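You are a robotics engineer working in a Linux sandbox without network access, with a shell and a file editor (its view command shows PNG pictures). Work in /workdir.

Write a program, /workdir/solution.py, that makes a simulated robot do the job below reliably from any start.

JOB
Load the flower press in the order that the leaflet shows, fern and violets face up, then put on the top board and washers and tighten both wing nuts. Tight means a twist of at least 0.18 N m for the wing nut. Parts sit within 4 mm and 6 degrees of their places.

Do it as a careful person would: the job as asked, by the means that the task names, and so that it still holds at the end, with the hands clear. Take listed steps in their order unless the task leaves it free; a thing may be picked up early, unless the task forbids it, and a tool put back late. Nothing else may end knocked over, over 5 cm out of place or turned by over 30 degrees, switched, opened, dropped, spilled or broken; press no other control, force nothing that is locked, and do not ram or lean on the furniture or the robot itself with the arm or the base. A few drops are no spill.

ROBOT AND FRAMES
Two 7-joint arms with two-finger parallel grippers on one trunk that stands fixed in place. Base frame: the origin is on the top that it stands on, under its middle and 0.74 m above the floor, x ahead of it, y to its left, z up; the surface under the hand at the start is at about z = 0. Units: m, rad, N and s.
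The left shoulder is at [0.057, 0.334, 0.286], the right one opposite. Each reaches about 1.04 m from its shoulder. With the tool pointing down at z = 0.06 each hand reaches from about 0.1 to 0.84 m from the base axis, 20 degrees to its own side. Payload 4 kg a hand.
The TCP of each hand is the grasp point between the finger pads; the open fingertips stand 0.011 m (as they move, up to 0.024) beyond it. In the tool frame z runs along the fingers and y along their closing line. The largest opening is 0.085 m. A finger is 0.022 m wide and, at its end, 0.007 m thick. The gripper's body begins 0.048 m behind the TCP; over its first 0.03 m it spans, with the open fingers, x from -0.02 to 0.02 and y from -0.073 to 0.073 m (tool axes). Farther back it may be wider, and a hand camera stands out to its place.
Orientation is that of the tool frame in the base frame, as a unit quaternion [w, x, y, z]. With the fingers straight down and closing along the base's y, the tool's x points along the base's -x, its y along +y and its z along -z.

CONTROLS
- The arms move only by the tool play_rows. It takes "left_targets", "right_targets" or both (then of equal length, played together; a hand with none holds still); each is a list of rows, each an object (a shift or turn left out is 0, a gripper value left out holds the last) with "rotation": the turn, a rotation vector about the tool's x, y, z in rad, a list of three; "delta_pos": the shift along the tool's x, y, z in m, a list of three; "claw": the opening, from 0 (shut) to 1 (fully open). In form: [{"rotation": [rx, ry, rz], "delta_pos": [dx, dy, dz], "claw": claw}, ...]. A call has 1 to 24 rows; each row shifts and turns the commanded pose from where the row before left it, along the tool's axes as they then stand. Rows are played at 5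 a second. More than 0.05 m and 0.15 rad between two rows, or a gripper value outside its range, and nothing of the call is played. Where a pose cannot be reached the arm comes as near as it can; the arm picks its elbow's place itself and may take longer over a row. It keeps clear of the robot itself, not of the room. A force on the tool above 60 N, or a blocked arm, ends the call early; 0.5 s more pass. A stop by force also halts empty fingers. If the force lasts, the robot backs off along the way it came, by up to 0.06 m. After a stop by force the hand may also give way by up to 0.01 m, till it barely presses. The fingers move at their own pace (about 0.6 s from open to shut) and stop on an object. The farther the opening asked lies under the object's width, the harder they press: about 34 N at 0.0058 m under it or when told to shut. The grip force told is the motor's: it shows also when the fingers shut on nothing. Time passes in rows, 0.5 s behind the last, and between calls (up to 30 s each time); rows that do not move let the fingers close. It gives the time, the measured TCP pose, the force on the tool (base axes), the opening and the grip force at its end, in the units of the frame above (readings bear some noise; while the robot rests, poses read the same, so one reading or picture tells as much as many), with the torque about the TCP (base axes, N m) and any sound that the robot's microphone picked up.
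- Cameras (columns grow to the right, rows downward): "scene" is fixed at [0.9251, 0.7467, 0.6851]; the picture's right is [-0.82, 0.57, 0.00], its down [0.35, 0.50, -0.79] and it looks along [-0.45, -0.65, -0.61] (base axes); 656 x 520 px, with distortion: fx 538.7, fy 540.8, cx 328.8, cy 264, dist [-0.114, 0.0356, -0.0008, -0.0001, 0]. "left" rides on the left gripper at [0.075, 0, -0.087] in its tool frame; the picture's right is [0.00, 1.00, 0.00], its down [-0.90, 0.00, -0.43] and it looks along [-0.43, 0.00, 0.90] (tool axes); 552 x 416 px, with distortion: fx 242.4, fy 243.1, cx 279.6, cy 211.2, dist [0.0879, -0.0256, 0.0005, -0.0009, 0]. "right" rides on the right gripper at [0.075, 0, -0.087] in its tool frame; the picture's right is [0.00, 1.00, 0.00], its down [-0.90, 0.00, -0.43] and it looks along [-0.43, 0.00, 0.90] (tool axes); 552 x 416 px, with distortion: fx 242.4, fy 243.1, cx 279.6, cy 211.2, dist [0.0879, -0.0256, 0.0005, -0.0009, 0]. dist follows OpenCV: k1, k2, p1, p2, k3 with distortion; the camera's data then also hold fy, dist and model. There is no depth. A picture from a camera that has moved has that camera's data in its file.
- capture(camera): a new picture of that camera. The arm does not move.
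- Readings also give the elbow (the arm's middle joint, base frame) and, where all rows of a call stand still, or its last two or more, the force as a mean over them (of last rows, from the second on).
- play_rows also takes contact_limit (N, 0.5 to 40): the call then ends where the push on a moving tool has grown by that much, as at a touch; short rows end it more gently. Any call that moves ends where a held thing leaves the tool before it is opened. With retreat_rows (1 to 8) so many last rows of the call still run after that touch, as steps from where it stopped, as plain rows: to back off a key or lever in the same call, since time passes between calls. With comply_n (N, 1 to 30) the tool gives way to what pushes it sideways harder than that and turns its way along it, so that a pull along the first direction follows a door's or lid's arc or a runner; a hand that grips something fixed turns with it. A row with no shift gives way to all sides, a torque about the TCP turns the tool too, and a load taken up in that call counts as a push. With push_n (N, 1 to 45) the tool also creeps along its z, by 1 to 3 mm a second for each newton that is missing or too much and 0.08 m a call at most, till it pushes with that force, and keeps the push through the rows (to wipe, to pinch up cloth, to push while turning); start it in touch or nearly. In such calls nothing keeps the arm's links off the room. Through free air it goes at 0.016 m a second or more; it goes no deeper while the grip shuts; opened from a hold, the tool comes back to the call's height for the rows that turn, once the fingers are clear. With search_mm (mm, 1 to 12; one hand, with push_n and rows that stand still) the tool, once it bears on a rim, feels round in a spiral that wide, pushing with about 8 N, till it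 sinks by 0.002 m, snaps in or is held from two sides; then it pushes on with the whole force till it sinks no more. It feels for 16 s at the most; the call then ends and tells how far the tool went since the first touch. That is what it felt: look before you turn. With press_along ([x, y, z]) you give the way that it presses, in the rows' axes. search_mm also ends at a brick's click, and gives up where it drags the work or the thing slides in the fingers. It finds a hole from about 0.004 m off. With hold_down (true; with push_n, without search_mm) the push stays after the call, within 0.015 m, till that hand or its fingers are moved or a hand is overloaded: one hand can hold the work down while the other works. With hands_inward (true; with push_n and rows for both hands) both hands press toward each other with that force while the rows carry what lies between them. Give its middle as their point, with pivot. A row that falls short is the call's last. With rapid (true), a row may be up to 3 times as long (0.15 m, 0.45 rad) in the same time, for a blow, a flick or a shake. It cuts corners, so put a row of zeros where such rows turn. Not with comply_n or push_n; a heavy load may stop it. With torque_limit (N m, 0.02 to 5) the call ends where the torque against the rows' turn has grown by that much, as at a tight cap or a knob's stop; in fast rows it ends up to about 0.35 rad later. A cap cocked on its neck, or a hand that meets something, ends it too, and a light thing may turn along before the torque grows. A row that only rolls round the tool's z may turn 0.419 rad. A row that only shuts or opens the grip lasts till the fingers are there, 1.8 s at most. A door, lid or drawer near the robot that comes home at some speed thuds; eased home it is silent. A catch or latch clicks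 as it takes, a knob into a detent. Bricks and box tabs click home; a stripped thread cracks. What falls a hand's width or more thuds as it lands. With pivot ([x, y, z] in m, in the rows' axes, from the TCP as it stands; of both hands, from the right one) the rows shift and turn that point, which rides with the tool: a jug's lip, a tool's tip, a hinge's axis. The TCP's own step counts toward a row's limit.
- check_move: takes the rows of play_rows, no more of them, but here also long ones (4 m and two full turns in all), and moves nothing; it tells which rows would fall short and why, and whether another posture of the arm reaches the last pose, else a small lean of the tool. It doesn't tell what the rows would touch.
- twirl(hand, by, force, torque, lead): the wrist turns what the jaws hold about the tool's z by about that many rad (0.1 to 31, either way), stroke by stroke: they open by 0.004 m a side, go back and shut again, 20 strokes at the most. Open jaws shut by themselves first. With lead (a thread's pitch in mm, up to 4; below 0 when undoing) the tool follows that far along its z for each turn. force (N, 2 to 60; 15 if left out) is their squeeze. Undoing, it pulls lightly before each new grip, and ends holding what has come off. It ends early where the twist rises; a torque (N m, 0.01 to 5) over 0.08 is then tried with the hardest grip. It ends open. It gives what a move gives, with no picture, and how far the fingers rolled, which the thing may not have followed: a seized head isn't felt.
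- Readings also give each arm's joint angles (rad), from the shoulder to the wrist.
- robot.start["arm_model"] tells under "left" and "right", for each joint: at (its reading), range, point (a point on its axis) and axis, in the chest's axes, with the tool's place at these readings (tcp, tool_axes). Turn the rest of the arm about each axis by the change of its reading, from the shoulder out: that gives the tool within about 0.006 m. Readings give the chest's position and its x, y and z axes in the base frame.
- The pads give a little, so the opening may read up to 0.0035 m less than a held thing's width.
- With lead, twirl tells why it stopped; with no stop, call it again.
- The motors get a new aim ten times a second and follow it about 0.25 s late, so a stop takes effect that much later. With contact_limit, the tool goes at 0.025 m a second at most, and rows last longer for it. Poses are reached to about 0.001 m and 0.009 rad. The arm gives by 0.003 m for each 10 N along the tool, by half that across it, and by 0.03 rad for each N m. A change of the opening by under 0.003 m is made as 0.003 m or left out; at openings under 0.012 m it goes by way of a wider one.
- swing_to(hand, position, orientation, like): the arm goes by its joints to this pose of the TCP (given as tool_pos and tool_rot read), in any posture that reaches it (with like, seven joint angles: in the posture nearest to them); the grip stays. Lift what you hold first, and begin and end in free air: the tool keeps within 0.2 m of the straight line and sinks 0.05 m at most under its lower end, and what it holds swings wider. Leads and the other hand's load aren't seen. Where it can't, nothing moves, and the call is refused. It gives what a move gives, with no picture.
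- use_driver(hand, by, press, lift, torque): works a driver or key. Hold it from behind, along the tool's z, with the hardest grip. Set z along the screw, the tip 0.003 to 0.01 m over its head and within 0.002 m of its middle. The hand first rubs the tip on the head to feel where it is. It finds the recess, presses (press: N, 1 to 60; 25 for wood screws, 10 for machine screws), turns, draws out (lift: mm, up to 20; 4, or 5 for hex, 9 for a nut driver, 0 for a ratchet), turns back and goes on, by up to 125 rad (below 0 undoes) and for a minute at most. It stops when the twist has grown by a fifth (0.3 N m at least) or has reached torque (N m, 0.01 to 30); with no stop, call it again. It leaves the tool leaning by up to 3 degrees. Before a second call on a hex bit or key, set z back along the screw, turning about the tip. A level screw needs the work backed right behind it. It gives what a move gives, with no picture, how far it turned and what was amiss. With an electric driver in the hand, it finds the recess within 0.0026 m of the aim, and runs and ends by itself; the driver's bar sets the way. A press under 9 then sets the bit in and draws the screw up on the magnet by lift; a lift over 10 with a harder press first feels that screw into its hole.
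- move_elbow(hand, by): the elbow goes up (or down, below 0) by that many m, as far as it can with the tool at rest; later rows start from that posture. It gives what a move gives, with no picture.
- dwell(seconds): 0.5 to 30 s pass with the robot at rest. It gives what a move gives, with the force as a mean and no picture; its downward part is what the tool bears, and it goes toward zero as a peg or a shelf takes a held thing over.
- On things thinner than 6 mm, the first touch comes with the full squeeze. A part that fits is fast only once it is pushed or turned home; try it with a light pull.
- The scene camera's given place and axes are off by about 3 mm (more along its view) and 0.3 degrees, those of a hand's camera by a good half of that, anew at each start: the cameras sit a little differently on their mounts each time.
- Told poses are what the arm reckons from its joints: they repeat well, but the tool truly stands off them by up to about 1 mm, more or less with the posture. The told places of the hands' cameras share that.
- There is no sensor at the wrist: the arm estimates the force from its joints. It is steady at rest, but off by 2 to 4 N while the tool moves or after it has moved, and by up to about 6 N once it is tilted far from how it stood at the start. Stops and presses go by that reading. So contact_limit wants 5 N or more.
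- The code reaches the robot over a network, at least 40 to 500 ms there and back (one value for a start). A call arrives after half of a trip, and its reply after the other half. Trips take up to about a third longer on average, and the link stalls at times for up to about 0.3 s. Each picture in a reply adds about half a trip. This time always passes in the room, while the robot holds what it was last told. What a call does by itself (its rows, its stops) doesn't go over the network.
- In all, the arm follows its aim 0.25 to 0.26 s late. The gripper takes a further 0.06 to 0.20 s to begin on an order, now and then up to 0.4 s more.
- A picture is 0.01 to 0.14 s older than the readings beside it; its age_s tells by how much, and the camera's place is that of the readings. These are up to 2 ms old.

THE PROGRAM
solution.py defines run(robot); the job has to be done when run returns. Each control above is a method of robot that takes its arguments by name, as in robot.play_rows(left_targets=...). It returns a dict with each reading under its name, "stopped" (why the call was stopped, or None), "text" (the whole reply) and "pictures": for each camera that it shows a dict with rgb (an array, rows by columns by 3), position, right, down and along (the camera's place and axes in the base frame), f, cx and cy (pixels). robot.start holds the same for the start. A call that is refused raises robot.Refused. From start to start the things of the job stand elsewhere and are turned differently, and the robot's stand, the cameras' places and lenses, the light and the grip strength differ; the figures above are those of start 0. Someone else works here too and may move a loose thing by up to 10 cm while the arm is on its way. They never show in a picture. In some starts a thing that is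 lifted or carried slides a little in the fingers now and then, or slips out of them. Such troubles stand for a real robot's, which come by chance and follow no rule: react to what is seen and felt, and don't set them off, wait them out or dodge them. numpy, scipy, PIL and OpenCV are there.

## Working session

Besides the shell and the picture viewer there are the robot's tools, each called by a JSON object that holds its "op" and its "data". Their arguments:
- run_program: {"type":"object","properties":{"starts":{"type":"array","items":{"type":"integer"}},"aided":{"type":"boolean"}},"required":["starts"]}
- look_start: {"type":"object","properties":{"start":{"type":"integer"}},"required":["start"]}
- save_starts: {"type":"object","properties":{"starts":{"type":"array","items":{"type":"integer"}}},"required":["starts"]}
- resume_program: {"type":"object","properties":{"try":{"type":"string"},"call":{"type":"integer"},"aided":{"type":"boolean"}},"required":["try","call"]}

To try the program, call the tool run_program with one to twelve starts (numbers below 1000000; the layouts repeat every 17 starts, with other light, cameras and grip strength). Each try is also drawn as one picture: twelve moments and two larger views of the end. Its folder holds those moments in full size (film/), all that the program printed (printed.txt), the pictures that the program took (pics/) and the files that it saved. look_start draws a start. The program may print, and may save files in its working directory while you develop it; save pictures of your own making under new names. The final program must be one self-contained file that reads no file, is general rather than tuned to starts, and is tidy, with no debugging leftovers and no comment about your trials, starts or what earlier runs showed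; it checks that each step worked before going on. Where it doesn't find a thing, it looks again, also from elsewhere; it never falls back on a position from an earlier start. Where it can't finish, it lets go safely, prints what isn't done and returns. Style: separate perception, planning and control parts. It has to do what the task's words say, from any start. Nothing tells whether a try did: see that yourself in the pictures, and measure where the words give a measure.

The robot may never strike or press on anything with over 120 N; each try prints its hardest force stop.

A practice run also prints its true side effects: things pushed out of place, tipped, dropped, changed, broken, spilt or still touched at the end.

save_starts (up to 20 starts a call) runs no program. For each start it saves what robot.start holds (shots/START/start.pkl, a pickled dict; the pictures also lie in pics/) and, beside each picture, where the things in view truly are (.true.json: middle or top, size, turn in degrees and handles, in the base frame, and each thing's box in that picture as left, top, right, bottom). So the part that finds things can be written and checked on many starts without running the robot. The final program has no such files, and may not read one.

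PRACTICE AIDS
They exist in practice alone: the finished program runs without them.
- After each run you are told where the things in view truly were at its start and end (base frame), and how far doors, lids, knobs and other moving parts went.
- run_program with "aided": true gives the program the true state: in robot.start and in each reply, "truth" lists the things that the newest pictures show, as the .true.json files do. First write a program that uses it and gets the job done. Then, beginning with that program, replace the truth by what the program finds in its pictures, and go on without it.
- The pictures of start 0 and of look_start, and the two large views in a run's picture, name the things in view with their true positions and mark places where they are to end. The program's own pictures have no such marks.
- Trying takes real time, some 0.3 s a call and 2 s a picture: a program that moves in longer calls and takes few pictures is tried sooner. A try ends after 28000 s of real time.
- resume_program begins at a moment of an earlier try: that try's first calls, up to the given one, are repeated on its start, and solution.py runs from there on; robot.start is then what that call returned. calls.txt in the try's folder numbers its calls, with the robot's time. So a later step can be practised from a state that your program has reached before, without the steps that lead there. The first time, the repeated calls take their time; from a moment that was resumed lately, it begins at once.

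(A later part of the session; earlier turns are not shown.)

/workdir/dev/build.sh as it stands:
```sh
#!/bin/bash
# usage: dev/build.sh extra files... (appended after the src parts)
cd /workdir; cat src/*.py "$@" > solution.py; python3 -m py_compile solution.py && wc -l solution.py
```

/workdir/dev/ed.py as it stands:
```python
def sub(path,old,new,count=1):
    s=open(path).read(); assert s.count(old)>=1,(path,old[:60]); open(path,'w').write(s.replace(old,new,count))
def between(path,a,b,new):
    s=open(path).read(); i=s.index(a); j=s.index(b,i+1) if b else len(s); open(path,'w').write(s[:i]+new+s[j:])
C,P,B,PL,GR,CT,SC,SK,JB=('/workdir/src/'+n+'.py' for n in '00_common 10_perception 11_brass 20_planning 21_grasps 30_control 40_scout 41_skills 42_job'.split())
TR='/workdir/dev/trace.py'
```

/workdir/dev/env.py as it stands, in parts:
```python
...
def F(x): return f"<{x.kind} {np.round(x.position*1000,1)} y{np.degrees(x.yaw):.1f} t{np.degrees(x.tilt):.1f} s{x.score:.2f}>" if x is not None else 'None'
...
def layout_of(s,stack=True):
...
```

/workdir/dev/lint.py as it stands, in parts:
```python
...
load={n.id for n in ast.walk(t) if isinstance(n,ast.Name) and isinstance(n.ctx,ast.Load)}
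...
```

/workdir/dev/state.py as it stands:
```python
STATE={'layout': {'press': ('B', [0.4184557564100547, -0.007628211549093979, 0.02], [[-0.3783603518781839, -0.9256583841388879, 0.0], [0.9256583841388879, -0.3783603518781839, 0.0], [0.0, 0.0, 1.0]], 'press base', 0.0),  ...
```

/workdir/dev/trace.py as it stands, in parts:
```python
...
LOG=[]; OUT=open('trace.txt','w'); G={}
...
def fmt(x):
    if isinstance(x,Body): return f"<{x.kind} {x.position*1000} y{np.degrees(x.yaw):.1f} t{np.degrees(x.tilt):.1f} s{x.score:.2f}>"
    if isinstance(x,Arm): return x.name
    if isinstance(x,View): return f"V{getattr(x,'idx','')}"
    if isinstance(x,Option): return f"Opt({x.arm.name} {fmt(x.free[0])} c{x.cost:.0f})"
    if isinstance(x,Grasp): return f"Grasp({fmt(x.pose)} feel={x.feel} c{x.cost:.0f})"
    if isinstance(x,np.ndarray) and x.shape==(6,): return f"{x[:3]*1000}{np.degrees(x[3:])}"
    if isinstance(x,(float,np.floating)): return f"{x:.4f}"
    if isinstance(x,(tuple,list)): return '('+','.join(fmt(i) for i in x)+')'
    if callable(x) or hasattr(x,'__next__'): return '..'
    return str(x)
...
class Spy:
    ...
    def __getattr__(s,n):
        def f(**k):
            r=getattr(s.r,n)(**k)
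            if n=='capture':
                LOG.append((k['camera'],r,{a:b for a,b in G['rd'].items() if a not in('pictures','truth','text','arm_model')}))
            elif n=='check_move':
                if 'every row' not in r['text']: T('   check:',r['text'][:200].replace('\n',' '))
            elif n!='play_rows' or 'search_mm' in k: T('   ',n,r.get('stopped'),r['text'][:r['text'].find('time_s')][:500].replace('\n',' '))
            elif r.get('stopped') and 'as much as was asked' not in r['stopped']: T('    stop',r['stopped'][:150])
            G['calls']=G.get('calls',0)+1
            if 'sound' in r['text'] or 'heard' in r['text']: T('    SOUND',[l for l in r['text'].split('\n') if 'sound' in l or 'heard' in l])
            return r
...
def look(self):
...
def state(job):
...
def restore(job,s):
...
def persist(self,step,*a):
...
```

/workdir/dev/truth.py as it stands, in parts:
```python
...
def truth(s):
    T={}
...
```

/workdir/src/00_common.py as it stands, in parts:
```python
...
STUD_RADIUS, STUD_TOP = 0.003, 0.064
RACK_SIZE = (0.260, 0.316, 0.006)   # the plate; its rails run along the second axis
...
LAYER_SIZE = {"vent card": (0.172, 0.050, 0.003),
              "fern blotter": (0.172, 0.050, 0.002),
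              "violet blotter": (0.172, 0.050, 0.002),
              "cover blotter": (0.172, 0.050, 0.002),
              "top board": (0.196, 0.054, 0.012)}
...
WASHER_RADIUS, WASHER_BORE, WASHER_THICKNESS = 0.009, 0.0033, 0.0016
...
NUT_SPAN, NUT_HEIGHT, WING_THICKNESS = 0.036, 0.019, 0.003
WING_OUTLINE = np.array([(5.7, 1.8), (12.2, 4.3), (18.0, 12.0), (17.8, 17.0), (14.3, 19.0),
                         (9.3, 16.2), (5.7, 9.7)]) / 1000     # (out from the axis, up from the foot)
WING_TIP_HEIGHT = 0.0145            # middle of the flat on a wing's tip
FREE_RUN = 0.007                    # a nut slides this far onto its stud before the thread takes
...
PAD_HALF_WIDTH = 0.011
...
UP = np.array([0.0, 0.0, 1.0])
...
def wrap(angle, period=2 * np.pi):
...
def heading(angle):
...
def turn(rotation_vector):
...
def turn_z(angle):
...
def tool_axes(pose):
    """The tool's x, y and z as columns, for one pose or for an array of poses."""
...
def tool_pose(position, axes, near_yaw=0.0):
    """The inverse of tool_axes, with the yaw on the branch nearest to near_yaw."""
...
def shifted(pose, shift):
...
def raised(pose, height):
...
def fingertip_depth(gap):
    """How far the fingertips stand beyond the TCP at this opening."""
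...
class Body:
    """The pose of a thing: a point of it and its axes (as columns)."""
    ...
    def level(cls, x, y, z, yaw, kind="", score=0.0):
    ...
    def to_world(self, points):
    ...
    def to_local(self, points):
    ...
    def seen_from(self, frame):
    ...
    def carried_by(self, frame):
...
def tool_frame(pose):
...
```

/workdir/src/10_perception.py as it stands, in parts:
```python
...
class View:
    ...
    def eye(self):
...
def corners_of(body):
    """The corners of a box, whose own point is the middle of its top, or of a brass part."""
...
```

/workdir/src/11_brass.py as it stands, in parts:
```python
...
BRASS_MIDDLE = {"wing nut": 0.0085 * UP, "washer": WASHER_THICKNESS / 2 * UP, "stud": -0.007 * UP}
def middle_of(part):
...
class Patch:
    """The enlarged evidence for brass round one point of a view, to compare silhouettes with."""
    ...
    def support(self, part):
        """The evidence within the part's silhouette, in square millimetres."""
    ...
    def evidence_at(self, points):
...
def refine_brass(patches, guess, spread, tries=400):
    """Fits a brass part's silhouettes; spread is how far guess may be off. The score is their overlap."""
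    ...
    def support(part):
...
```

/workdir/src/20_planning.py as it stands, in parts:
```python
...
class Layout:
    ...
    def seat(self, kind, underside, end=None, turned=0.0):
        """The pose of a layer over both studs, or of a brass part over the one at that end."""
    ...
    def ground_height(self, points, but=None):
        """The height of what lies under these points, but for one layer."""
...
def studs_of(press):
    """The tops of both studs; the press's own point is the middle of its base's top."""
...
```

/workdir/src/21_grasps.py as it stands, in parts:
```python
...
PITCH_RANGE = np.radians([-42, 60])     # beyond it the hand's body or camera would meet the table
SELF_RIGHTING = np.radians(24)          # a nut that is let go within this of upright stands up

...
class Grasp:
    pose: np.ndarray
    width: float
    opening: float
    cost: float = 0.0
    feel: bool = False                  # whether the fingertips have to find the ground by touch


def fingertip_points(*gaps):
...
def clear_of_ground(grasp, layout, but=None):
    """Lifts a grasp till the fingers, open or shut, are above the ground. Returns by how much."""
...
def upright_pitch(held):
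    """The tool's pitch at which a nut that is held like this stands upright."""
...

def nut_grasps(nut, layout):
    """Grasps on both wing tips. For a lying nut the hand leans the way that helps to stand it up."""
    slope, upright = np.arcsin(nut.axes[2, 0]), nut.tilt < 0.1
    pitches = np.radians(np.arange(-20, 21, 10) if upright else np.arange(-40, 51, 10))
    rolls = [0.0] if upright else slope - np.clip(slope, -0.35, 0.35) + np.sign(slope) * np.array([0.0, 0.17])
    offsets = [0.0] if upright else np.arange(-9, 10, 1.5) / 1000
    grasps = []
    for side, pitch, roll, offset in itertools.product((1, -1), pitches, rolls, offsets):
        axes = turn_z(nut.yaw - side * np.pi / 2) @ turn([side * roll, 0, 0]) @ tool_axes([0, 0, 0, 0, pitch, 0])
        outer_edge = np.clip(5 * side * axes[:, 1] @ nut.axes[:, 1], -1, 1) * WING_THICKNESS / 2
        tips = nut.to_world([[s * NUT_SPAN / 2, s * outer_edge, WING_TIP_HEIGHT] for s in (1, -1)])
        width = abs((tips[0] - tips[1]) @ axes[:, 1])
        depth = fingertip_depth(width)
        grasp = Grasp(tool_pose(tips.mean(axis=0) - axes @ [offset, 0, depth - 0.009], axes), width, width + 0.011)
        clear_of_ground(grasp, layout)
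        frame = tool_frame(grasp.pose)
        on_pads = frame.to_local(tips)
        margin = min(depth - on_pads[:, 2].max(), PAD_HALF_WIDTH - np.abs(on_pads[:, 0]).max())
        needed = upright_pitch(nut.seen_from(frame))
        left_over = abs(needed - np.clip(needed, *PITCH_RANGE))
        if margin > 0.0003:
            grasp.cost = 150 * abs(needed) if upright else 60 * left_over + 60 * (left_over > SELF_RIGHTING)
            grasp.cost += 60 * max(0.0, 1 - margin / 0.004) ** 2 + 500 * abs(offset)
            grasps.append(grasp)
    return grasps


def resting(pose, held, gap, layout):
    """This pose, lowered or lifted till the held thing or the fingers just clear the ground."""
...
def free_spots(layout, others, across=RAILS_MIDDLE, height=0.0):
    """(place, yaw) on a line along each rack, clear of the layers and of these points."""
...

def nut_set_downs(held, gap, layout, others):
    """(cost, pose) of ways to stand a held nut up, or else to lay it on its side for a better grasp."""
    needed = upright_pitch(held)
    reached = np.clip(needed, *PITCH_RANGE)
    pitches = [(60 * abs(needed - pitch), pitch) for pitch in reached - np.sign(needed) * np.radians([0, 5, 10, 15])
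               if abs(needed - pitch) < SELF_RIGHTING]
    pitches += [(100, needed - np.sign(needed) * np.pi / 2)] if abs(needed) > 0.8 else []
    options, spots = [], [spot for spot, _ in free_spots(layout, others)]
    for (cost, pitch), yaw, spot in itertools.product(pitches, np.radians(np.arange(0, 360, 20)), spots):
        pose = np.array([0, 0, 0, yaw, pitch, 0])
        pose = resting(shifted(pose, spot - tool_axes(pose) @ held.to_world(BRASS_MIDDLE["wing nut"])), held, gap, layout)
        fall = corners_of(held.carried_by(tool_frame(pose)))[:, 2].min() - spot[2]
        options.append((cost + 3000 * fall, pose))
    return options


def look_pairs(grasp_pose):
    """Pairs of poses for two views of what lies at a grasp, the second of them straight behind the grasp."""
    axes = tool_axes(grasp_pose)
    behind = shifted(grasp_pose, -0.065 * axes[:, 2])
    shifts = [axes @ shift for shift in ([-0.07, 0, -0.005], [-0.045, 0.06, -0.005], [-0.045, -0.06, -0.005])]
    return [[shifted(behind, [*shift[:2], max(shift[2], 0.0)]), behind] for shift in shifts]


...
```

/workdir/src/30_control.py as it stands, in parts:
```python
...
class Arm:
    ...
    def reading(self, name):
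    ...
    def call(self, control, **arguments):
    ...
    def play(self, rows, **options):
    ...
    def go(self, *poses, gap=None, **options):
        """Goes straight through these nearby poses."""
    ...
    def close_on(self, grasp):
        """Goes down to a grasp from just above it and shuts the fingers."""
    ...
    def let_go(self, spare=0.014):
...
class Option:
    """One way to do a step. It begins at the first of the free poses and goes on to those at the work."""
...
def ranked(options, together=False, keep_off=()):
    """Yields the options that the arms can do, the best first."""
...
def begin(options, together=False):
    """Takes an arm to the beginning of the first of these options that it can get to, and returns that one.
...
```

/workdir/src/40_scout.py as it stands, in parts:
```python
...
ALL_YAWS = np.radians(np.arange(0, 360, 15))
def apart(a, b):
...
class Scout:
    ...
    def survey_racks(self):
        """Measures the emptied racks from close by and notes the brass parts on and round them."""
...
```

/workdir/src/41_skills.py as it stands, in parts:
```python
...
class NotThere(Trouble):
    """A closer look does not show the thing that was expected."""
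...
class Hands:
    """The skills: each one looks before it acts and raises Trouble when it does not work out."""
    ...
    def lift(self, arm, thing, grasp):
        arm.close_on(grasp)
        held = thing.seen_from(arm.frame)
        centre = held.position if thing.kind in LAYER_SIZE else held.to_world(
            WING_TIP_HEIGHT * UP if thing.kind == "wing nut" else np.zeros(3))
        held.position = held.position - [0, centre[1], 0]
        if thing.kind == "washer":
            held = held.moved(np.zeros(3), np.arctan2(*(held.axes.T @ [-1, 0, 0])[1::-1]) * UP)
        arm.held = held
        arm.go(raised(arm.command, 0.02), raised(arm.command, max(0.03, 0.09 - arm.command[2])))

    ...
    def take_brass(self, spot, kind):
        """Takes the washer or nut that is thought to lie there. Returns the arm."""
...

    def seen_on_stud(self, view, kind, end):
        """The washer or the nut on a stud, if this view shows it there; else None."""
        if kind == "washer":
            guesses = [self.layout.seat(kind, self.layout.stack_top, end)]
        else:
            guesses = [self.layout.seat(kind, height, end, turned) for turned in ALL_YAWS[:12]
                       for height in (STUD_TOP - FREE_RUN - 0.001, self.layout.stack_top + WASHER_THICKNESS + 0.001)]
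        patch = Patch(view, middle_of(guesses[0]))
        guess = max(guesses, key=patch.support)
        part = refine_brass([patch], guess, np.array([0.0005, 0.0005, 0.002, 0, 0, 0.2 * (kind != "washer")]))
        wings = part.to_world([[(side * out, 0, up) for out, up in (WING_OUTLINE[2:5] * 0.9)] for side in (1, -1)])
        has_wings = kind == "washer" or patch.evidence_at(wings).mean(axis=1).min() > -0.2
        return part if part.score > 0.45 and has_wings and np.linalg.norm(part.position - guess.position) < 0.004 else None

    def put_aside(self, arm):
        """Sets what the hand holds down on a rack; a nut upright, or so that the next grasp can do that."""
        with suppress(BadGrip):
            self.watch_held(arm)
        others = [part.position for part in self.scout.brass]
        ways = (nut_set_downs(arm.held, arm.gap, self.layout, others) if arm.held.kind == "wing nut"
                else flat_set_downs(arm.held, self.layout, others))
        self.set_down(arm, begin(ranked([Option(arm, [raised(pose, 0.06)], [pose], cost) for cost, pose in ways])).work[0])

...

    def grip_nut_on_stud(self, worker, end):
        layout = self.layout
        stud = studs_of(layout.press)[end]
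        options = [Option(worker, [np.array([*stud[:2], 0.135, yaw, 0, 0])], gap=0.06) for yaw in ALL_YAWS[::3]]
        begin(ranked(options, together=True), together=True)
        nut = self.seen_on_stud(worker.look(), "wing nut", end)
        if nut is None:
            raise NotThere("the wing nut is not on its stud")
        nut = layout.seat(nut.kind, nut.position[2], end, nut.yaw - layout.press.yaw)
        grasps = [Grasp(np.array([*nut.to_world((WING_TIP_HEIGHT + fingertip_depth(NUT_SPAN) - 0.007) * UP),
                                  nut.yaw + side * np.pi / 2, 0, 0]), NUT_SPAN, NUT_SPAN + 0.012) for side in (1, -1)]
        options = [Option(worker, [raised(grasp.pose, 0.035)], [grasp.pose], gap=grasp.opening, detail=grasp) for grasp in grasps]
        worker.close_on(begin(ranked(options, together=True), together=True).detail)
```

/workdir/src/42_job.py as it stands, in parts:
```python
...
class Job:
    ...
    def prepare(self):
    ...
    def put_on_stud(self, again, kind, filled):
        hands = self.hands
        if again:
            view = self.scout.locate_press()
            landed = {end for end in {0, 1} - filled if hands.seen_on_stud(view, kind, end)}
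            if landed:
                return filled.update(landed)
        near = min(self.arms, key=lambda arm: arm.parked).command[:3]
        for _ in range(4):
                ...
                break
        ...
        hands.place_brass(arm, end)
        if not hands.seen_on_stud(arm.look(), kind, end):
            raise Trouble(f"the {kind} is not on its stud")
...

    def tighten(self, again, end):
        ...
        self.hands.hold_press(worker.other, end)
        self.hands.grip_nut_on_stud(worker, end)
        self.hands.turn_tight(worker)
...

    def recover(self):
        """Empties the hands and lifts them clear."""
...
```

View /workdir/dev/a.png

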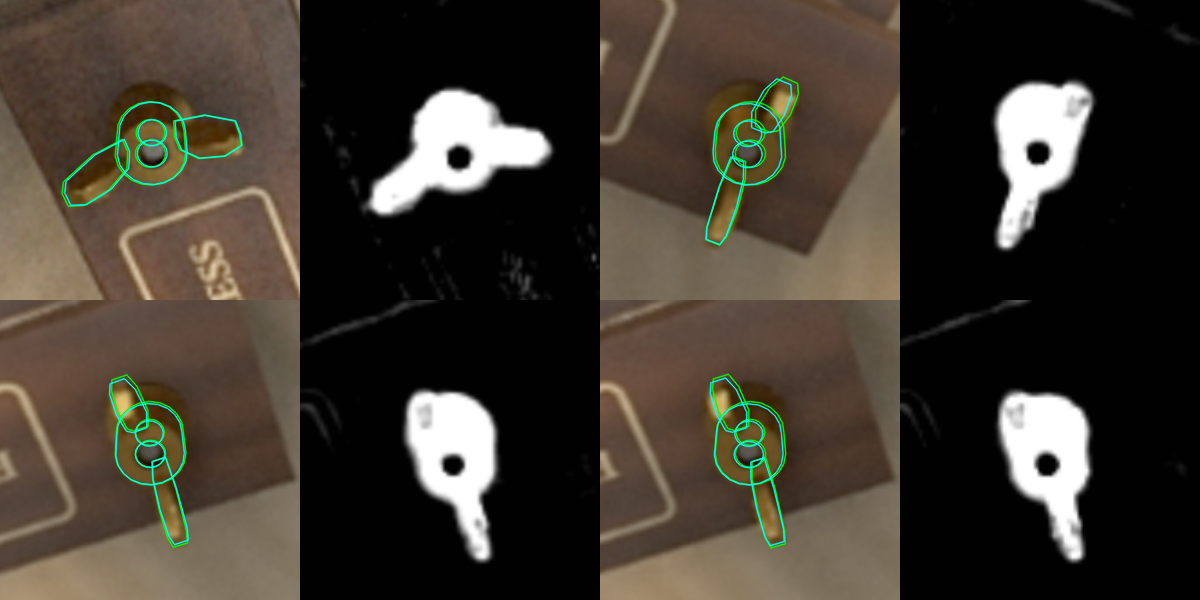

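```bash
cd /workdir && cat dev/truth.py; cat > dev/w2.py <<'E'
exec(open('dev/env.py').read())
for s in list(range(17))+[17,18,19,20,21]:
    T=truth(s)
    racks=[]
    for t in T:
        if 'rack' in t['name']:
            r=Body.level(*t['centre'][:2],RACK_SIZE[2],np.radians(t['yaw']),'rack')
            if sum(r.to_local(q['centre'])[0] for q in T if q['name'] in LAYER_SIZE and np.linalg.norm(r.position-q['centre'])<0.17)<0: r.axes=r.axes@turn_z(np.pi)
            racks.append(r)
    out=[]
    for t in T:
        if t['name']=='wing nut':
            r=min(racks,key=lambda r:np.linalg.norm(r.position-t['centre']))
            w=min((q for q in T if q['name']=='washer'),key=lambda q:np.linalg.norm(np.array(q['centre'])-t['centre']))
            out.append(f"{t['centre'][:2]} loc{np.round(r.to_local(t['centre'])[:2]*1000)} w{np.round(r.to_local(w['centre'])[:2]*1000)} y{round(np.degrees(wrap(np.radians(t['yaw'])-r.yaw)))} t{t['tilt']} z{t['foot_top_z']}")
    print(s,' | '.join(out))
E
python3 dev/w2.py
```

```text
import json,glob,numpy as np
def truth(s):
    T={}
    for g in sorted(glob.glob(f'/workdir/shots/{s}/pics/*.true.json')):
        for t in json.load(open(g))['things']: T[(t['name'],tuple(t['centre']))]=t
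    return list(T.values())
0 [0.496, -0.302] loc[-126.  -30.] w[-108.   40.] y-28 t90 z[0.006, 0.02] | [0.502, 0.478] loc[-108.   39.] w[-108.  -41.] y-90 t0 z[0.006, 0.025]
1 [0.489, -0.417] loc[-107.  -41.] w[-108.   40.] y90 t0 z[0.006, 0.025] | [0.35, 0.444] loc[-193. -118.] w[-108.  -39.] y-52 t90 z[0.0, 0.014]
2 [0.703, -0.243] loc[-137.  -19.] w[-108.   40.] y144 t90 z[-0.005, 0.018] | [0.026, 0.235] loc[-155. -141.] w[-107.  -41.] y-31 t90 z[0.0, 0.014]
3 [0.515, -0.401] loc[-99. -60.] w[-108.   41.] y-2 t90 z[0.006, 0.02] | [0.497, 0.387] loc[-107.   39.] w[-108.  -40.] y-90 t0 z[0.006, 0.025]
4 [0.525, -0.402] loc[-121.  -30.] w[-108.   40.] y-128 t90 z[0.006, 0.02] | [0.514, 0.359] loc[-109.   39.] w[-108.  -41.] y-90 t0 z[0.006, 0.025]
5 [0.199, -0.291] loc[-108.  -40.] w[-109.   40.] y90 t0 z[0.006, 0.025] | [0.749, 0.249] loc[-108.   40.] w[-108.  -41.] y-90 t0 z[0.006, 0.025]
6 [0.246, -0.264] loc[-93. -21.] w[-109.   39.] y-5 t90 z[0.006, 0.02] | [0.758, 0.264] loc[-109.   39.] w[-108.  -41.] y-90 t0 z[0.006, 0.025]
7 [0.223, -0.286] loc[-109.  -40.] w[-108.   40.] y90 t0 z[0.006, 0.025] | [0.731, 0.371] loc[-191.  -61.] w[-108.  -39.] y-85 t90 z[0.0, 0.014]
8 [0.215, -0.327] loc[-144.  -68.] w[-108.   40.] y-138 t90 z[-0.005, 0.018] | [0.759, 0.247] loc[-108.   40.] w[-107.  -41.] y-90 t0 z[0.006, 0.025]
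9 [0.469, -0.33] loc[-144.   -2.] w[-107.   39.] y157 t90 z[-0.005, 0.018] | [0.39, 0.48] loc[-130.  -81.] w[-107.  -40.] y78 t86 z[0.0, 0.015]
10 [0.175, -0.288] loc[-145.  -12.] w[-108.   40.] y-86 t90 z[0.0, 0.014] | [0.679, 0.305] loc[-119.  -72.] w[-108.  -39.] y171 t90 z[0.006, 0.02]
11 [0.174, -0.282] loc[-152.   -1.] w[-108.   40.] y123 t90 z[0.0, 0.014] | [0.718, 0.373] loc[-183.  -74.] w[-107.  -41.] y-140 t90 z[0.0, 0.014]
12 [0.51, -0.358] loc[-123.  -10.] w[-108.   40.] y-110 t90 z[0.006, 0.02] | [0.562, 0.374] loc[-108.   40.] w[-107.  -40.] y-90 t0 z[0.006, 0.025]
13 [0.207, -0.277] loc[-119.  -35.] w[-108.   40.] y76 t117 z[0.001, 0.022] | [0.756, 0.214] loc[-108.   40.] w[-108.  -40.] y-90 t0 z[0.006, 0.025]
14 [0.2, -0.288] loc[-120.   -7.] w[-108.   39.] y63 t90 z[0.006, 0.02] | [0.742, 0.221] loc[-108.   40.] w[-108.  -40.] y-90 t0 z[0.006, 0.025]
15 [0.507, -0.427] loc[-139.  -49.] w[-107.   41.] y-101 t132 z[-0.004, 0.019] | [0.516, 0.362] loc[-107.   40.] w[-108.  -40.] y-90 t0 z[0.006, 0.025]
16 [0.231, -0.298] loc[-108.  -39.] w[613.  62.] y90 t0 z[0.006, 0.025] | [0.691, 0.4] loc[-210. -100.] w[-108.  -39.] y24 t90 z[0.0, 0.014]
17 [0.496, -0.302] loc[-126.  -30.] w[-108.   40.] y-28 t90 z[0.006, 0.02] | [0.502, 0.478] loc[-108.   39.] w[-108.  -41.] y-90 t0 z[0.006, 0.025]
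18 [0.489, -0.417] loc[-107.  -41.] w[-108.   40.] y90 t0 z[0.006, 0.025] | [0.35, 0.444] loc[-193. -118.] w[-108.  -39.] y-52 t90 z[0.0, 0.014]
19 [0.702, -0.243] loc[-136.  -19.] w[-108.   40.] y144 t90 z[-0.005, 0.018] | [0.026, 0.235] loc[-155. -141.] w[-107.  -41.] y-31 t90 z[0.0, 0.014]
20 [0.515, -0.401] loc[-99. -60.] w[-108.   41.] y-2 t90 z[0.006, 0.02] | [0.497, 0.387] loc[-107.   39.] w[-108.  -40.] y-90 t0 z[0.006, 0.025]
21 [0.525, -0.402] loc[-121.  -30.] w[-108.   40.] y-128 t90 z[0.006, 0.02] | [0.514, 0.359] loc[-109.   39.] w[-108.  -41.] y-90 t0 z[0.006, 0.025]
```

```bash
cd /workdir && python3 - <<'E'
exec(open('dev/ed.py').read())
sub(GR,'''    feel: bool = False                  # whether the fingertips have to find the ground by touch
''','''    feel: bool = False                  # whether the fingertips have to find the ground by touch
    pinch: float = 0.0                  # how far up the thing's own axis the pads have it between them
''')
sub(GR,'''def nut_grasps(nut, layout):
    """Grasps on both wing tips.''','''def tip_grasps(nut, layout):
    """Grasps on both wing tips.''')
sub(GR,'''            grasp.cost += 60 * max(0.0, 1 - margin / 0.004) ** 2 + 500 * abs(offset)
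            grasps.append(grasp)
    return grasps
''','''            grasp.cost += 60 * max(0.0, 1 - margin / 0.004) ** 2 + 500 * abs(offset) + 250 * (abs(slope) > LEVEL_WINGS)
            grasp.pinch = WING_TIP_HEIGHT
            grasps.append(grasp)
    return grasps


def foot_grasps(nut, layout):
    """Grasps on a lying nut between its foot and the hollow of its wings."""
    slope, lean, grasps = np.arcsin(nut.axes[2, 0]), np.pi / 2 - nut.tilt, []
    contacts = nut.to_world([(s * PAD_HALF_WIDTH, 0, FOOT_GRIP) for s in (1, -1)] + [(0, 0, 0)])
    for side, tipped, share in itertools.product((1, -1), (1.0, 0.5, 0.0), (1.0, 0.0)):
        yaw = np.arctan2(*(side * nut.axes[1::-1, 2])) - np.pi / 2
        pitch = -tipped * slope * np.sign(heading(yaw) @ nut.axes[:, 0])
        axes = turn_z(yaw) @ turn([side * share * lean, 0, 0]) @ tool_axes([0, 0, 0, 0, pitch, 0])
        depth = fingertip_depth(FOOT_GRIP)
        for spare in (0.013, 0.009):
            pose = tool_pose(nut.to_world(FOOT_GRIP / 2 * UP) - (depth - 0.004) * axes[:, 2], axes)
            grasp = Grasp(pose, FOOT_GRIP, FOOT_GRIP + spare, pinch=FOOT_GRIP / 2)
            clear_of_ground(grasp, layout)
            margin = depth - tool_frame(grasp.pose).to_local(contacts)[:, 2].max()
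            if margin > -0.0005 and abs(lean) < 0.6:
                grasp.cost = 110 + 60 * max(0.0, 1 - margin / 0.003) ** 2 + 8 * (spare < 0.01) + 40 * abs(lean) * (1 - share)
                grasps.append(grasp)
    return grasps


def nut_grasps(nut, layout):
    return tip_grasps(nut, layout) + foot_grasps(nut, layout)
''')
sub(GR,'''SELF_RIGHTING =''','''LEVEL_WINGS = np.radians(9)             # a steeper nut twists out of a grasp on its wing tips
FOOT_GRIP = 0.017                       # from a nut's foot to where a pad bears on both its wings
SELF_RIGHTING =''')
between(GR,'def nut_set_downs','def look_pairs','''def nut_set_downs(held, gap, layout, others):
    """(cost, pose) of ways to stand a held nut up, or else to lay it down with level wings for a better grasp."""
    if abs(held.axes[1, 2]) > 0.7:
        pitches = [(0, np.arctan(held.axes[2, 0] / held.axes[0, 0]) * -1)]
    else:
        needed = upright_pitch(held)
        reached = np.clip(needed, *PITCH_RANGE)
        pitches = [(60 * abs(needed - pitch), pitch) for pitch in reached - np.sign(needed) * np.radians([0, 5, 10, 15])
                   if abs(needed - pitch) < SELF_RIGHTING]
        pitches += [(100, needed - np.sign(needed) * np.pi / 2)] if abs(needed) > 0.8 else []
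    options, spots = [], [spot for spot, _ in free_spots(layout, others)]
    for (cost, pitch), yaw, spot in itertools.product(pitches, np.radians(np.arange(0, 360, 20)), spots):
        pose = np.array([0, 0, 0, yaw, pitch, 0])
        pose = resting(shifted(pose, spot - tool_axes(pose) @ held.to_world(BRASS_MIDDLE["wing nut"])), held, gap, layout)
        fall = corners_of(held.carried_by(tool_frame(pose)))[:, 2].min() - spot[2]
        options.append((cost + 3000 * fall, pose))
    return options


''')
sub(SK,'''        centre = held.position if thing.kind in LAYER_SIZE else held.to_world(
            WING_TIP_HEIGHT * UP if thing.kind == "wing nut" else np.zeros(3))
        held.position = held.position - [0, centre[1], 0]
''','''        held.position = held.position - [0, held.to_world(grasp.pinch * UP)[1], 0]
''')
E
cat > dev/w3.py <<'E'
exec(open('dev/env.py').read())
L=layout_of(3); r=L.racks[0]
def lying(x,y,z,yaw,tilt,roll):
    ax=turn_z(yaw)@turn([np.radians(tilt),0,0])@turn_z(np.radians(roll))
    b=Body(np.array([x,y,z])-ax@BRASS_MIDDLE['wing nut'],ax,'wing nut'); c=corners_of(b); b.position[2]-= (c[:,2]-L.ground_height(c)).min(); return b
p=r.to_world([-0.09,0.0,0])
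for tilt,roll in ((90,17),(90,-17),(90,0),(117,0),(-90,17)):
    nut=lying(p[0],p[1],0.013,0.5,tilt,roll); print(F(nut),'slope',np.degrees(np.arcsin(nut.axes[2,0])))
    for g in sorted(foot_grasps(nut,L),key=lambda g:g.cost)[:3]:
        held=nut.seen_from(tool_frame(g.pose))
        c,pose=min(nut_set_downs(held,0.017,L,[]),key=lambda o:o[0]); d=held.carried_by(tool_frame(pose))
        print('  ',round(g.cost),g.feel,g.pose[:3]*1000,np.degrees(g.pose[3:]),'held',held.position*1000,held.axes[:,0],held.axes[:,2],'down',np.degrees(pose[3:]),round(c),F(d),round(np.degrees(np.arcsin(d.axes[2,0])),1))
    print('   tip',[(round(g.cost),round(np.degrees(g.pose[4]))) for g in sorted(tip_grasps(nut,L),key=lambda g:g.cost)[:3]])
E
python3 dev/w3.py
```

```text
<wing nut [455.5 373.   13. ] y28.6 t90.0 s0.00> slope 17.0
   110 True [454.41 362.68  32.66] [-151.35   17.     -0.  ] held [-0.1  -8.5  20.53] [1. 0. 0.] [-0.  1. -0.] down [20. -0.  0.] 1 <wing nut [352.3 229.3  13.3] y-160.0 t90.0 s0.00> -0.0
   110 True [454.41 362.68  32.66] [-151.35   17.     -0.  ] held [-0.1  -8.5  20.53] [1. 0. 0.] [-0.  1. -0.] down [20. -0.  0.] 1 <wing nut [352.3 229.3  13.3] y-160.0 t90.0 s0.00> -0.0
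   110 True [454.41 362.68  32.66] [ 28.65 -17.    -0.  ] held [ 0.1   8.5  20.53] [-1. -0.  0.] [ 0. -1. -0.] down [20.  0.  0.] 1 <wing nut [346.5 245.3  13.3] y20.0 t90.0 s0.00> -0.0
   tip [(267, -40), (268, -30), (270, 50)]
<wing nut [455.5 373.   13. ] y28.6 t90.0 s0.00> slope -17.0
   110 True [464.78 368.34  32.66] [-151.35  -17.     -0.  ] held [ 0.1  -8.5  20.53] [ 1.  0. -0.] [-0.  1.  0.] down [20.  0.  0.] 1 <wing nut [352.3 229.3  13.3] y-160.0 t90.0 s0.00> 0.0
   110 True [464.78 368.34  32.66] [-151.35  -17.     -0.  ] held [ 0.1  -8.5  20.53] [ 1.  0. -0.] [-0.  1.  0.] down [20.  0.  0.] 1 <wing nut [352.3 229.3  13.3] y-160.0 t90.0 s0.00> 0.0
   110 True [464.78 368.34  32.66] [28.65 17.   -0.  ] held [-0.1   8.5  20.53] [-1. -0. -0.] [ 0. -1. -0.] down [20. -0.  0.] 1 <wing nut [346.5 245.3  13.3] y20.0 t90.0 s0.00> 0.0
   tip [(267, -40), (268, -30), (270, 50)]
<wing nut [455.5 373.   13. ] y28.6 t90.0 s0.00> slope 0.0
   110 False [459.59 365.51  33.2 ] [-151.35    0.     -0.  ] held [-0.  -8.5 20.2] [ 1.  0. -0.] [-0.  1. -0.] down [20.  0.  0.] 1 <wing nut [352.3 229.3  13.3] y-160.0 t90.0 s0.00> 0.0
   110 False [459.59 365.51  33.2 ] [-151.35    0.     -0.  ] held [-0.  -8.5 20.2] [ 1.  0. -0.] [-0.  1. -0.] down [20.  0.  0.] 1 <wing nut [352.3 229.3  13.3] y-160.0 t90.0 s0.00> 0.0
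   110 False [459.59 365.51  33.2 ] [-151.35    0.     -0.  ] held [-0.  -8.5 20.2] [ 1.  0. -0.] [-0.  1. -0.] down [20.  0.  0.] 1 <wing nut [352.3 229.3  13.3] y-160.0 t90.0 s0.00> 0.0
   tip [(0, 50), (0, 50), (1, 50)]
<wing nut [456.  372.2  16.8] y28.6 t117.0 s0.00> slope 0.0
   183 False [459.59 365.51  33.12] [-151.35    0.     -0.  ] held [ 0.   -7.57 16.34] [ 1.  0. -0.] [-0.    0.89  0.45] down [0. 0. 0.] 1 <wing nut [349.4 229.7  17.1] y180.0 t117.0 s0.00> 0.0
   183 False [459.59 365.51  33.12] [-151.35    0.     -0.  ] held [ 0.   -7.57 16.34] [ 1.  0. -0.] [-0.    0.89  0.45] down [0. 0. 0.] 1 <wing nut [349.4 229.7  17.1] y180.0 t117.0 s0.00> 0.0
   183 False [459.59 365.51  33.12] [-151.35    0.     -0.  ] held [ 0.   -7.57 16.34] [ 1.  0. -0.] [-0.    0.89  0.45] down [0. 0. 0.] 1 <wing nut [349.4 229.7  17.1] y180.0 t117.0 s0.00> 0.0
   tip [(25, -40), (25, -40), (33, -40)]
<wing nut [463.7 358.   13. ] y28.6 t90.0 s0.00> slope -17.0
   110 True [464.78 368.34  32.66] [28.65 17.   -0.  ] held [-0.1  -8.5  20.53] [-1. -0. -0.] [-0.  1. -0.] down [20. -0.  0.] 1 <wing nut [352.3 229.3  13.3] y20.0 t90.0 s0.00> 0.0
   110 True [464.78 368.34  32.66] [28.65 17.   -0.  ] held [-0.1  -8.5  20.53] [-1. -0. -0.] [-0.  1. -0.] down [20. -0.  0.] 1 <wing nut [352.3 229.3  13.3] y20.0 t90.0 s0.00> 0.0
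   110 True [464.78 368.34  32.66] [-151.35  -17.     -0.  ] held [ 0.1   8.5  20.53] [ 1.  0. -0.] [ 0. -1. -0.] down [0. 0. 0.] 1 <wing nut [349.4 245.8  13.3] y180.0 t90.0 s0.00> 0.0
   tip [(267, -40), (268, -30), (270, 50)]
```

```bash
cd /workdir && python3 - <<'E'
exec(open('dev/ed.py').read())
between(SK,'    def seen_on_stud','    def put_aside','''    def seen_on_stud(self, views, kind, end):
        """The washer or the nut on a stud, if these views show it there; else None."""
        layout = self.layout
        if kind == "washer":
            guesses = [layout.seat(kind, layout.stack_top, end)]
        else:
            guesses = [layout.seat(kind, height, end, turned) for turned in ALL_YAWS[:12]
                       for height in (STUD_TOP - FREE_RUN - 0.001, layout.stack_top + WASHER_THICKNESS)]
        patches = [Patch(view, middle_of(guesses[0])) for view in views]
        guess = max(guesses, key=lambda guess: sum(patch.support(guess) for patch in patches))
        part = refine_brass(patches, guess, np.array([0.002, 0.002, 0.002, 0, 0, 0.2 * (kind != "washer")]))
        wings = part.to_world([[(side * out, 0, up) for out, up in (WING_OUTLINE[2:5] * 0.9)] for side in (1, -1)])
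        has_wings = kind == "washer" or patches[0].evidence_at(wings).mean(axis=1).min() > -0.2
        return part if part.score > 0.45 and has_wings and apart(part, guess) < 0.006 else None

''')
between(SK,'    def grip_nut_on_stud',None,'''    def measure_nut_on_stud(self, worker, end):
        above = studs_of(self.layout.press)[end] + 0.02 * UP
        options = [Option(worker, pair, cost=6 * rank, gap=0.06) for yaw in ALL_YAWS[::2]
                   for rank, pair in enumerate(look_pairs(np.array([*above, yaw, 0, 0])))]
        second_pose = begin(ranked(options, together=True), together=True).free[1]
        views = [worker.look()]
        worker.go(second_pose)
        nut = self.seen_on_stud(views + [worker.look()], "wing nut", end)
        if nut is None:
            raise NotThere("the wing nut is not on its stud")
        return nut

    def grip_nut_on_stud(self, worker, nut):
        tool_position = nut.to_world((WING_TIP_HEIGHT + fingertip_depth(NUT_SPAN) - 0.007) * UP)
        grasps = [Grasp(np.array([*tool_position, nut.yaw + side * np.pi / 2, 0, 0]), NUT_SPAN, NUT_SPAN + 0.012)
                  for side in (1, -1)]
        options = [Option(worker, [raised(grasp.pose, 0.035)], [grasp.pose], gap=grasp.opening, detail=grasp)
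                   for grasp in grasps]
        worker.close_on(begin(ranked(options, together=True), together=True).detail)
''')
sub(JB,'hands.seen_on_stud(view, kind, end)','hands.seen_on_stud([view], kind, end)')
sub(JB,'hands.seen_on_stud(arm.look(), kind, end)','hands.seen_on_stud([arm.look()], kind, end)')
sub(JB,'self.hands.grip_nut_on_stud(worker, end)','self.hands.grip_nut_on_stud(worker, self.hands.measure_nut_on_stud(worker, end))')
sub(TR,"t{np.degrees(x.tilt):.1f} s{x.score:.2f}>\"","t{np.degrees(x.tilt):.1f} r{np.degrees(np.arcsin(np.clip(x.axes[2,0],-1,1))):.0f} s{x.score:.2f}>\"")
sub(TR,"if 'sound' in r['text']","if 'microphone' in r['text'] or 'sound' in r['text']")
E
cat > dev/mkstate.py <<'E'
import pickle,sys
S=pickle.load(open(f'/workdir/runs/{sys.argv[1]}/states.pkl','rb'))
open('/workdir/dev/state.py','w').write('\nSTATE='+repr(S[int(sys.argv[2])]).replace('np.float64','float').replace('np.True_','True').replace('np.False_','False')+'\n')
E
python3 dev/mkstate.py 018_start5 161; cut -c1-300 dev/state.py; sed -n '1,3p;158,163p;376,382p' runs/018_start5/calls.txt
cat > dev/exp2.py <<'E'

def tq(w,n=6):
    z=[]
    for _ in range(n):
        w.call('dwell',seconds=0.5); z.append((w.reading('wrist_torque')[2],w.other.reading('wrist_torque')[2]))
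    return np.round(np.mean(z,0),3).tolist(),np.round(np.std(z,0),3).tolist()
def tw(worker,torque,by=31):
    r=worker.call('twirl',hand=worker.name,by=by,force=15,torque=torque,lead=1.0); worker.command=worker.pose
    T('twirl',torque,'rolled',r['fingers rolled'],r['strokes'],r['stopped'],fmt(worker.pose),[k for k in r if not k.startswith(('left','right','chest'))],r['text'][r['text'].find('chest axes'):].replace('\n',' | ')[60:400])
    v=worker.look(); T([(t['centre'],t['yaw']) for t in LOG[-1][1].get('truth',[]) if t['name']=='wing nut']); return r
def turn_tight(self,worker):
    for k in range(5):
        if tw(worker,0.25)['stopped']: break
    if G.get('probe'):
        T('open',tq(worker)); worker.play([{'claw':0.0}]); worker.play([{},{}]); T('shut',worker.gap,tq(worker))
        for k in range(5):
            worker.go(worker.command-[0,0,0,0.025,0,0]); T('step',k,round(np.degrees(worker.pose[3]),2),worker.gap,tq(worker))
        worker.let_go(); worker.command=worker.pose
        for t in (0.35,0.5,0.7,1.0,1.4): tw(worker,t,6)
Hands.turn_tight=turn_tight
def main_resume(robot):
    job=Job(robot); restore(job,STATE)
    job.persist(job.tighten,1)
    G['probe']=True
    job.persist(job.tighten,0)
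E
cat > dev/exp3.py <<'E'

_free=free_spots
def main_right(robot):
    global free_spots
    free_spots=lambda layout,others,across=None,height=0.0:[s for s in [(rack.to_world([-0.095,y,0]),rack.yaw) for rack in layout.racks for y in (-0.125,-0.06,0,0.06,0.125)] if all(np.linalg.norm(s[0]-p)>0.055 for p in others)]
    job=Job(robot); job.prepare(); job.scout.survey_racks(); hands=job.hands
    lying=[np.array(t['centre']) for t in robot.start['truth'] if t['name']=='wing nut' and t['tilt']>30]
    for at in lying:
        job.scout.brass[:]=[b for b in job.scout.brass if np.linalg.norm((b.position-at)[:2])>0.025]
        spot=Body(at*[1,1,0]+[0,0,0.003],np.eye(3),'wing nut'); job.scout.brass.append(spot)
        try:
            for k in range(6):
                arm=hands.take_brass(spot,'wing nut'); p=upright_pitch(arm.held); foot=abs(arm.held.axes[1,2])>0.7
                print('foot' if foot else f'tip {round(np.degrees(p))}',arm.gap,end='; ')
                hands.put_aside(arm); spot=job.scout.brass[-1]
                if abs(p)<0.4 and not foot: break
        except Trouble as e:
            print('T',e); job.recover()
G['main']=lambda robot:(main_resume if robot.start['time_s']>1 else main_right)(robot)
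E
dev/build.sh dev/trace.py dev/exp2.py dev/state.py dev/exp3.py; python3 dev/lint.py | head
```

```text
STATE={'layout': {'press': ('B', [0.41924619106292643, -0.009333734959165169, 0.02], [[-0.3641186970541649, -0.9313525511081061, 0.0], [0.9313525511081061, -0.3641186970541649, 0.0], [0.0, 0.0, 1.0]], 'press base', 1.0), 'leaflet': ('B', [0.2918, 0.1314, 0.0], [[0.7396310949786098, -0.33650625675488
1 1.1 s play_rows
2 2.4 s play_rows
3 2.7 s check_move
158 241.0 s play_rows
159 241.4 s capture
160 241.9 s check_move
161 245.9 s play_rows
162 246.9 s play_rows
163 247.4 s capture
376 723.1 s play_rows
377 724.6 s play_rows
378 725.6 s play_rows
379 726.9 s play_rows
380 727.4 s check_move
381 731.3 s play_rows
382 731.6 s check_move
2220 solution.py
undefined set()
unused {'ROW_ROLL', 'THREAD_PITCH'}
unknown attrs {'turn_tight'}
long lines 16
```

{"op": "resume_program", "data": {"try": "018_start5", "call": 379, "aided": true}}

```text
start 5: the program ran to its end; ended at 599 s after 18 calls; force stops 0; side effects: none; picture: runs/019_start5/film.png
truly, at the start (base frame, m): press base middle [0.418, -0.006, 0.032], turned 112.0 degrees; vent card middle [0.353, -0.261, 0.016], turned 43.0 degrees; fern blotter middle [0.599, 0.203, 0.015], turned 48.0 degrees; cover blotter middle [0.242, -0.141, 0.015], turned 43.0 degrees; vent card middle [0.186, -0.08, 0.016], turned 43.0 degrees; violet blotter middle [0.298, -0.201, 0.015], turned 43.0 degrees; cover blotter middle [0.722, 0.094, 0.015], turned 48.0 degrees; vent card middle [0.66, 0.149, 0.016], turned 48.0 degrees; top board middle [0.538, 0.258, 0.02], turned 48.0 degrees; washer middle [0.144, -0.233, 0.015], turned 43.0 degrees; washer middle [0.689, 0.303, 0.015], turned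 48.0 degrees; wing nut middle [0.199, -0.291, 0.016], turned 133.0 degrees; wing nut middle [0.749, 0.249, 0.016], turned 138.0 degrees; right sheet rack middle [0.647, 0.195, 0.009], turned 48.0 degrees; flower press leaflet middle [0.227, 0.2, 0.133], turned 42.0 degrees; left sheet rack middle [0.251, -0.188, 0.009], turned 43.0 degrees
truly, at the end (base frame, m): press base middle [0.417, 0.007, 0.032], turned 106.0 degrees; vent card middle [0.417, 0.006, 0.035], turned 107.0 degrees; fern blotter middle [0.418, 0.007, 0.024], turned -74.0 degrees; cover blotter middle [0.416, 0.007, 0.026], turned 106.0 degrees; vent card middle [0.417, 0.006, 0.021], turned 106.0 degrees; violet blotter middle [0.417, 0.007, 0.031], turned 106.0 degrees; cover blotter middle [0.417, 0.007, 0.032], turned 106.0 degrees; vent card middle [0.417, 0.007, 0.028], turned -75.0 degrees; top board middle [0.417, 0.006, 0.042], turned -73.0 degrees; washer middle [0.397, 0.076, 0.049], turned 43.0 degrees; washer middle [0.437, -0.062, 0.049], turned -56.0 degrees; wing nut middle [0.41, 0.063, 0.058], turned -164.0 degrees; wing nut middle [0.735, 0.223, 0.016], turned 99.0 degrees; left sheet rack middle [0.251, -0.188, 0.009], turned 43.0 degrees; flower press leaflet middle [0.227, 0.2, 0.133], turned 42.0 degrees; right sheet rack middle [0.653, 0.191, 0.009], turned 47.0 degrees
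Trouble: the left arm was stopped: it fell short.
Trouble: the right arm was stopped: it fell short.
Trouble: the press does not stay in its place.
                                                            ~~~~~~~~^^^^^^^^^^^^^^
  File "solution.py", line 2058, in persist
    raise Trouble("it did not work")
<run_path>.Trouble: it did not work

robot time 598.2 cpu 1 pics 3
```

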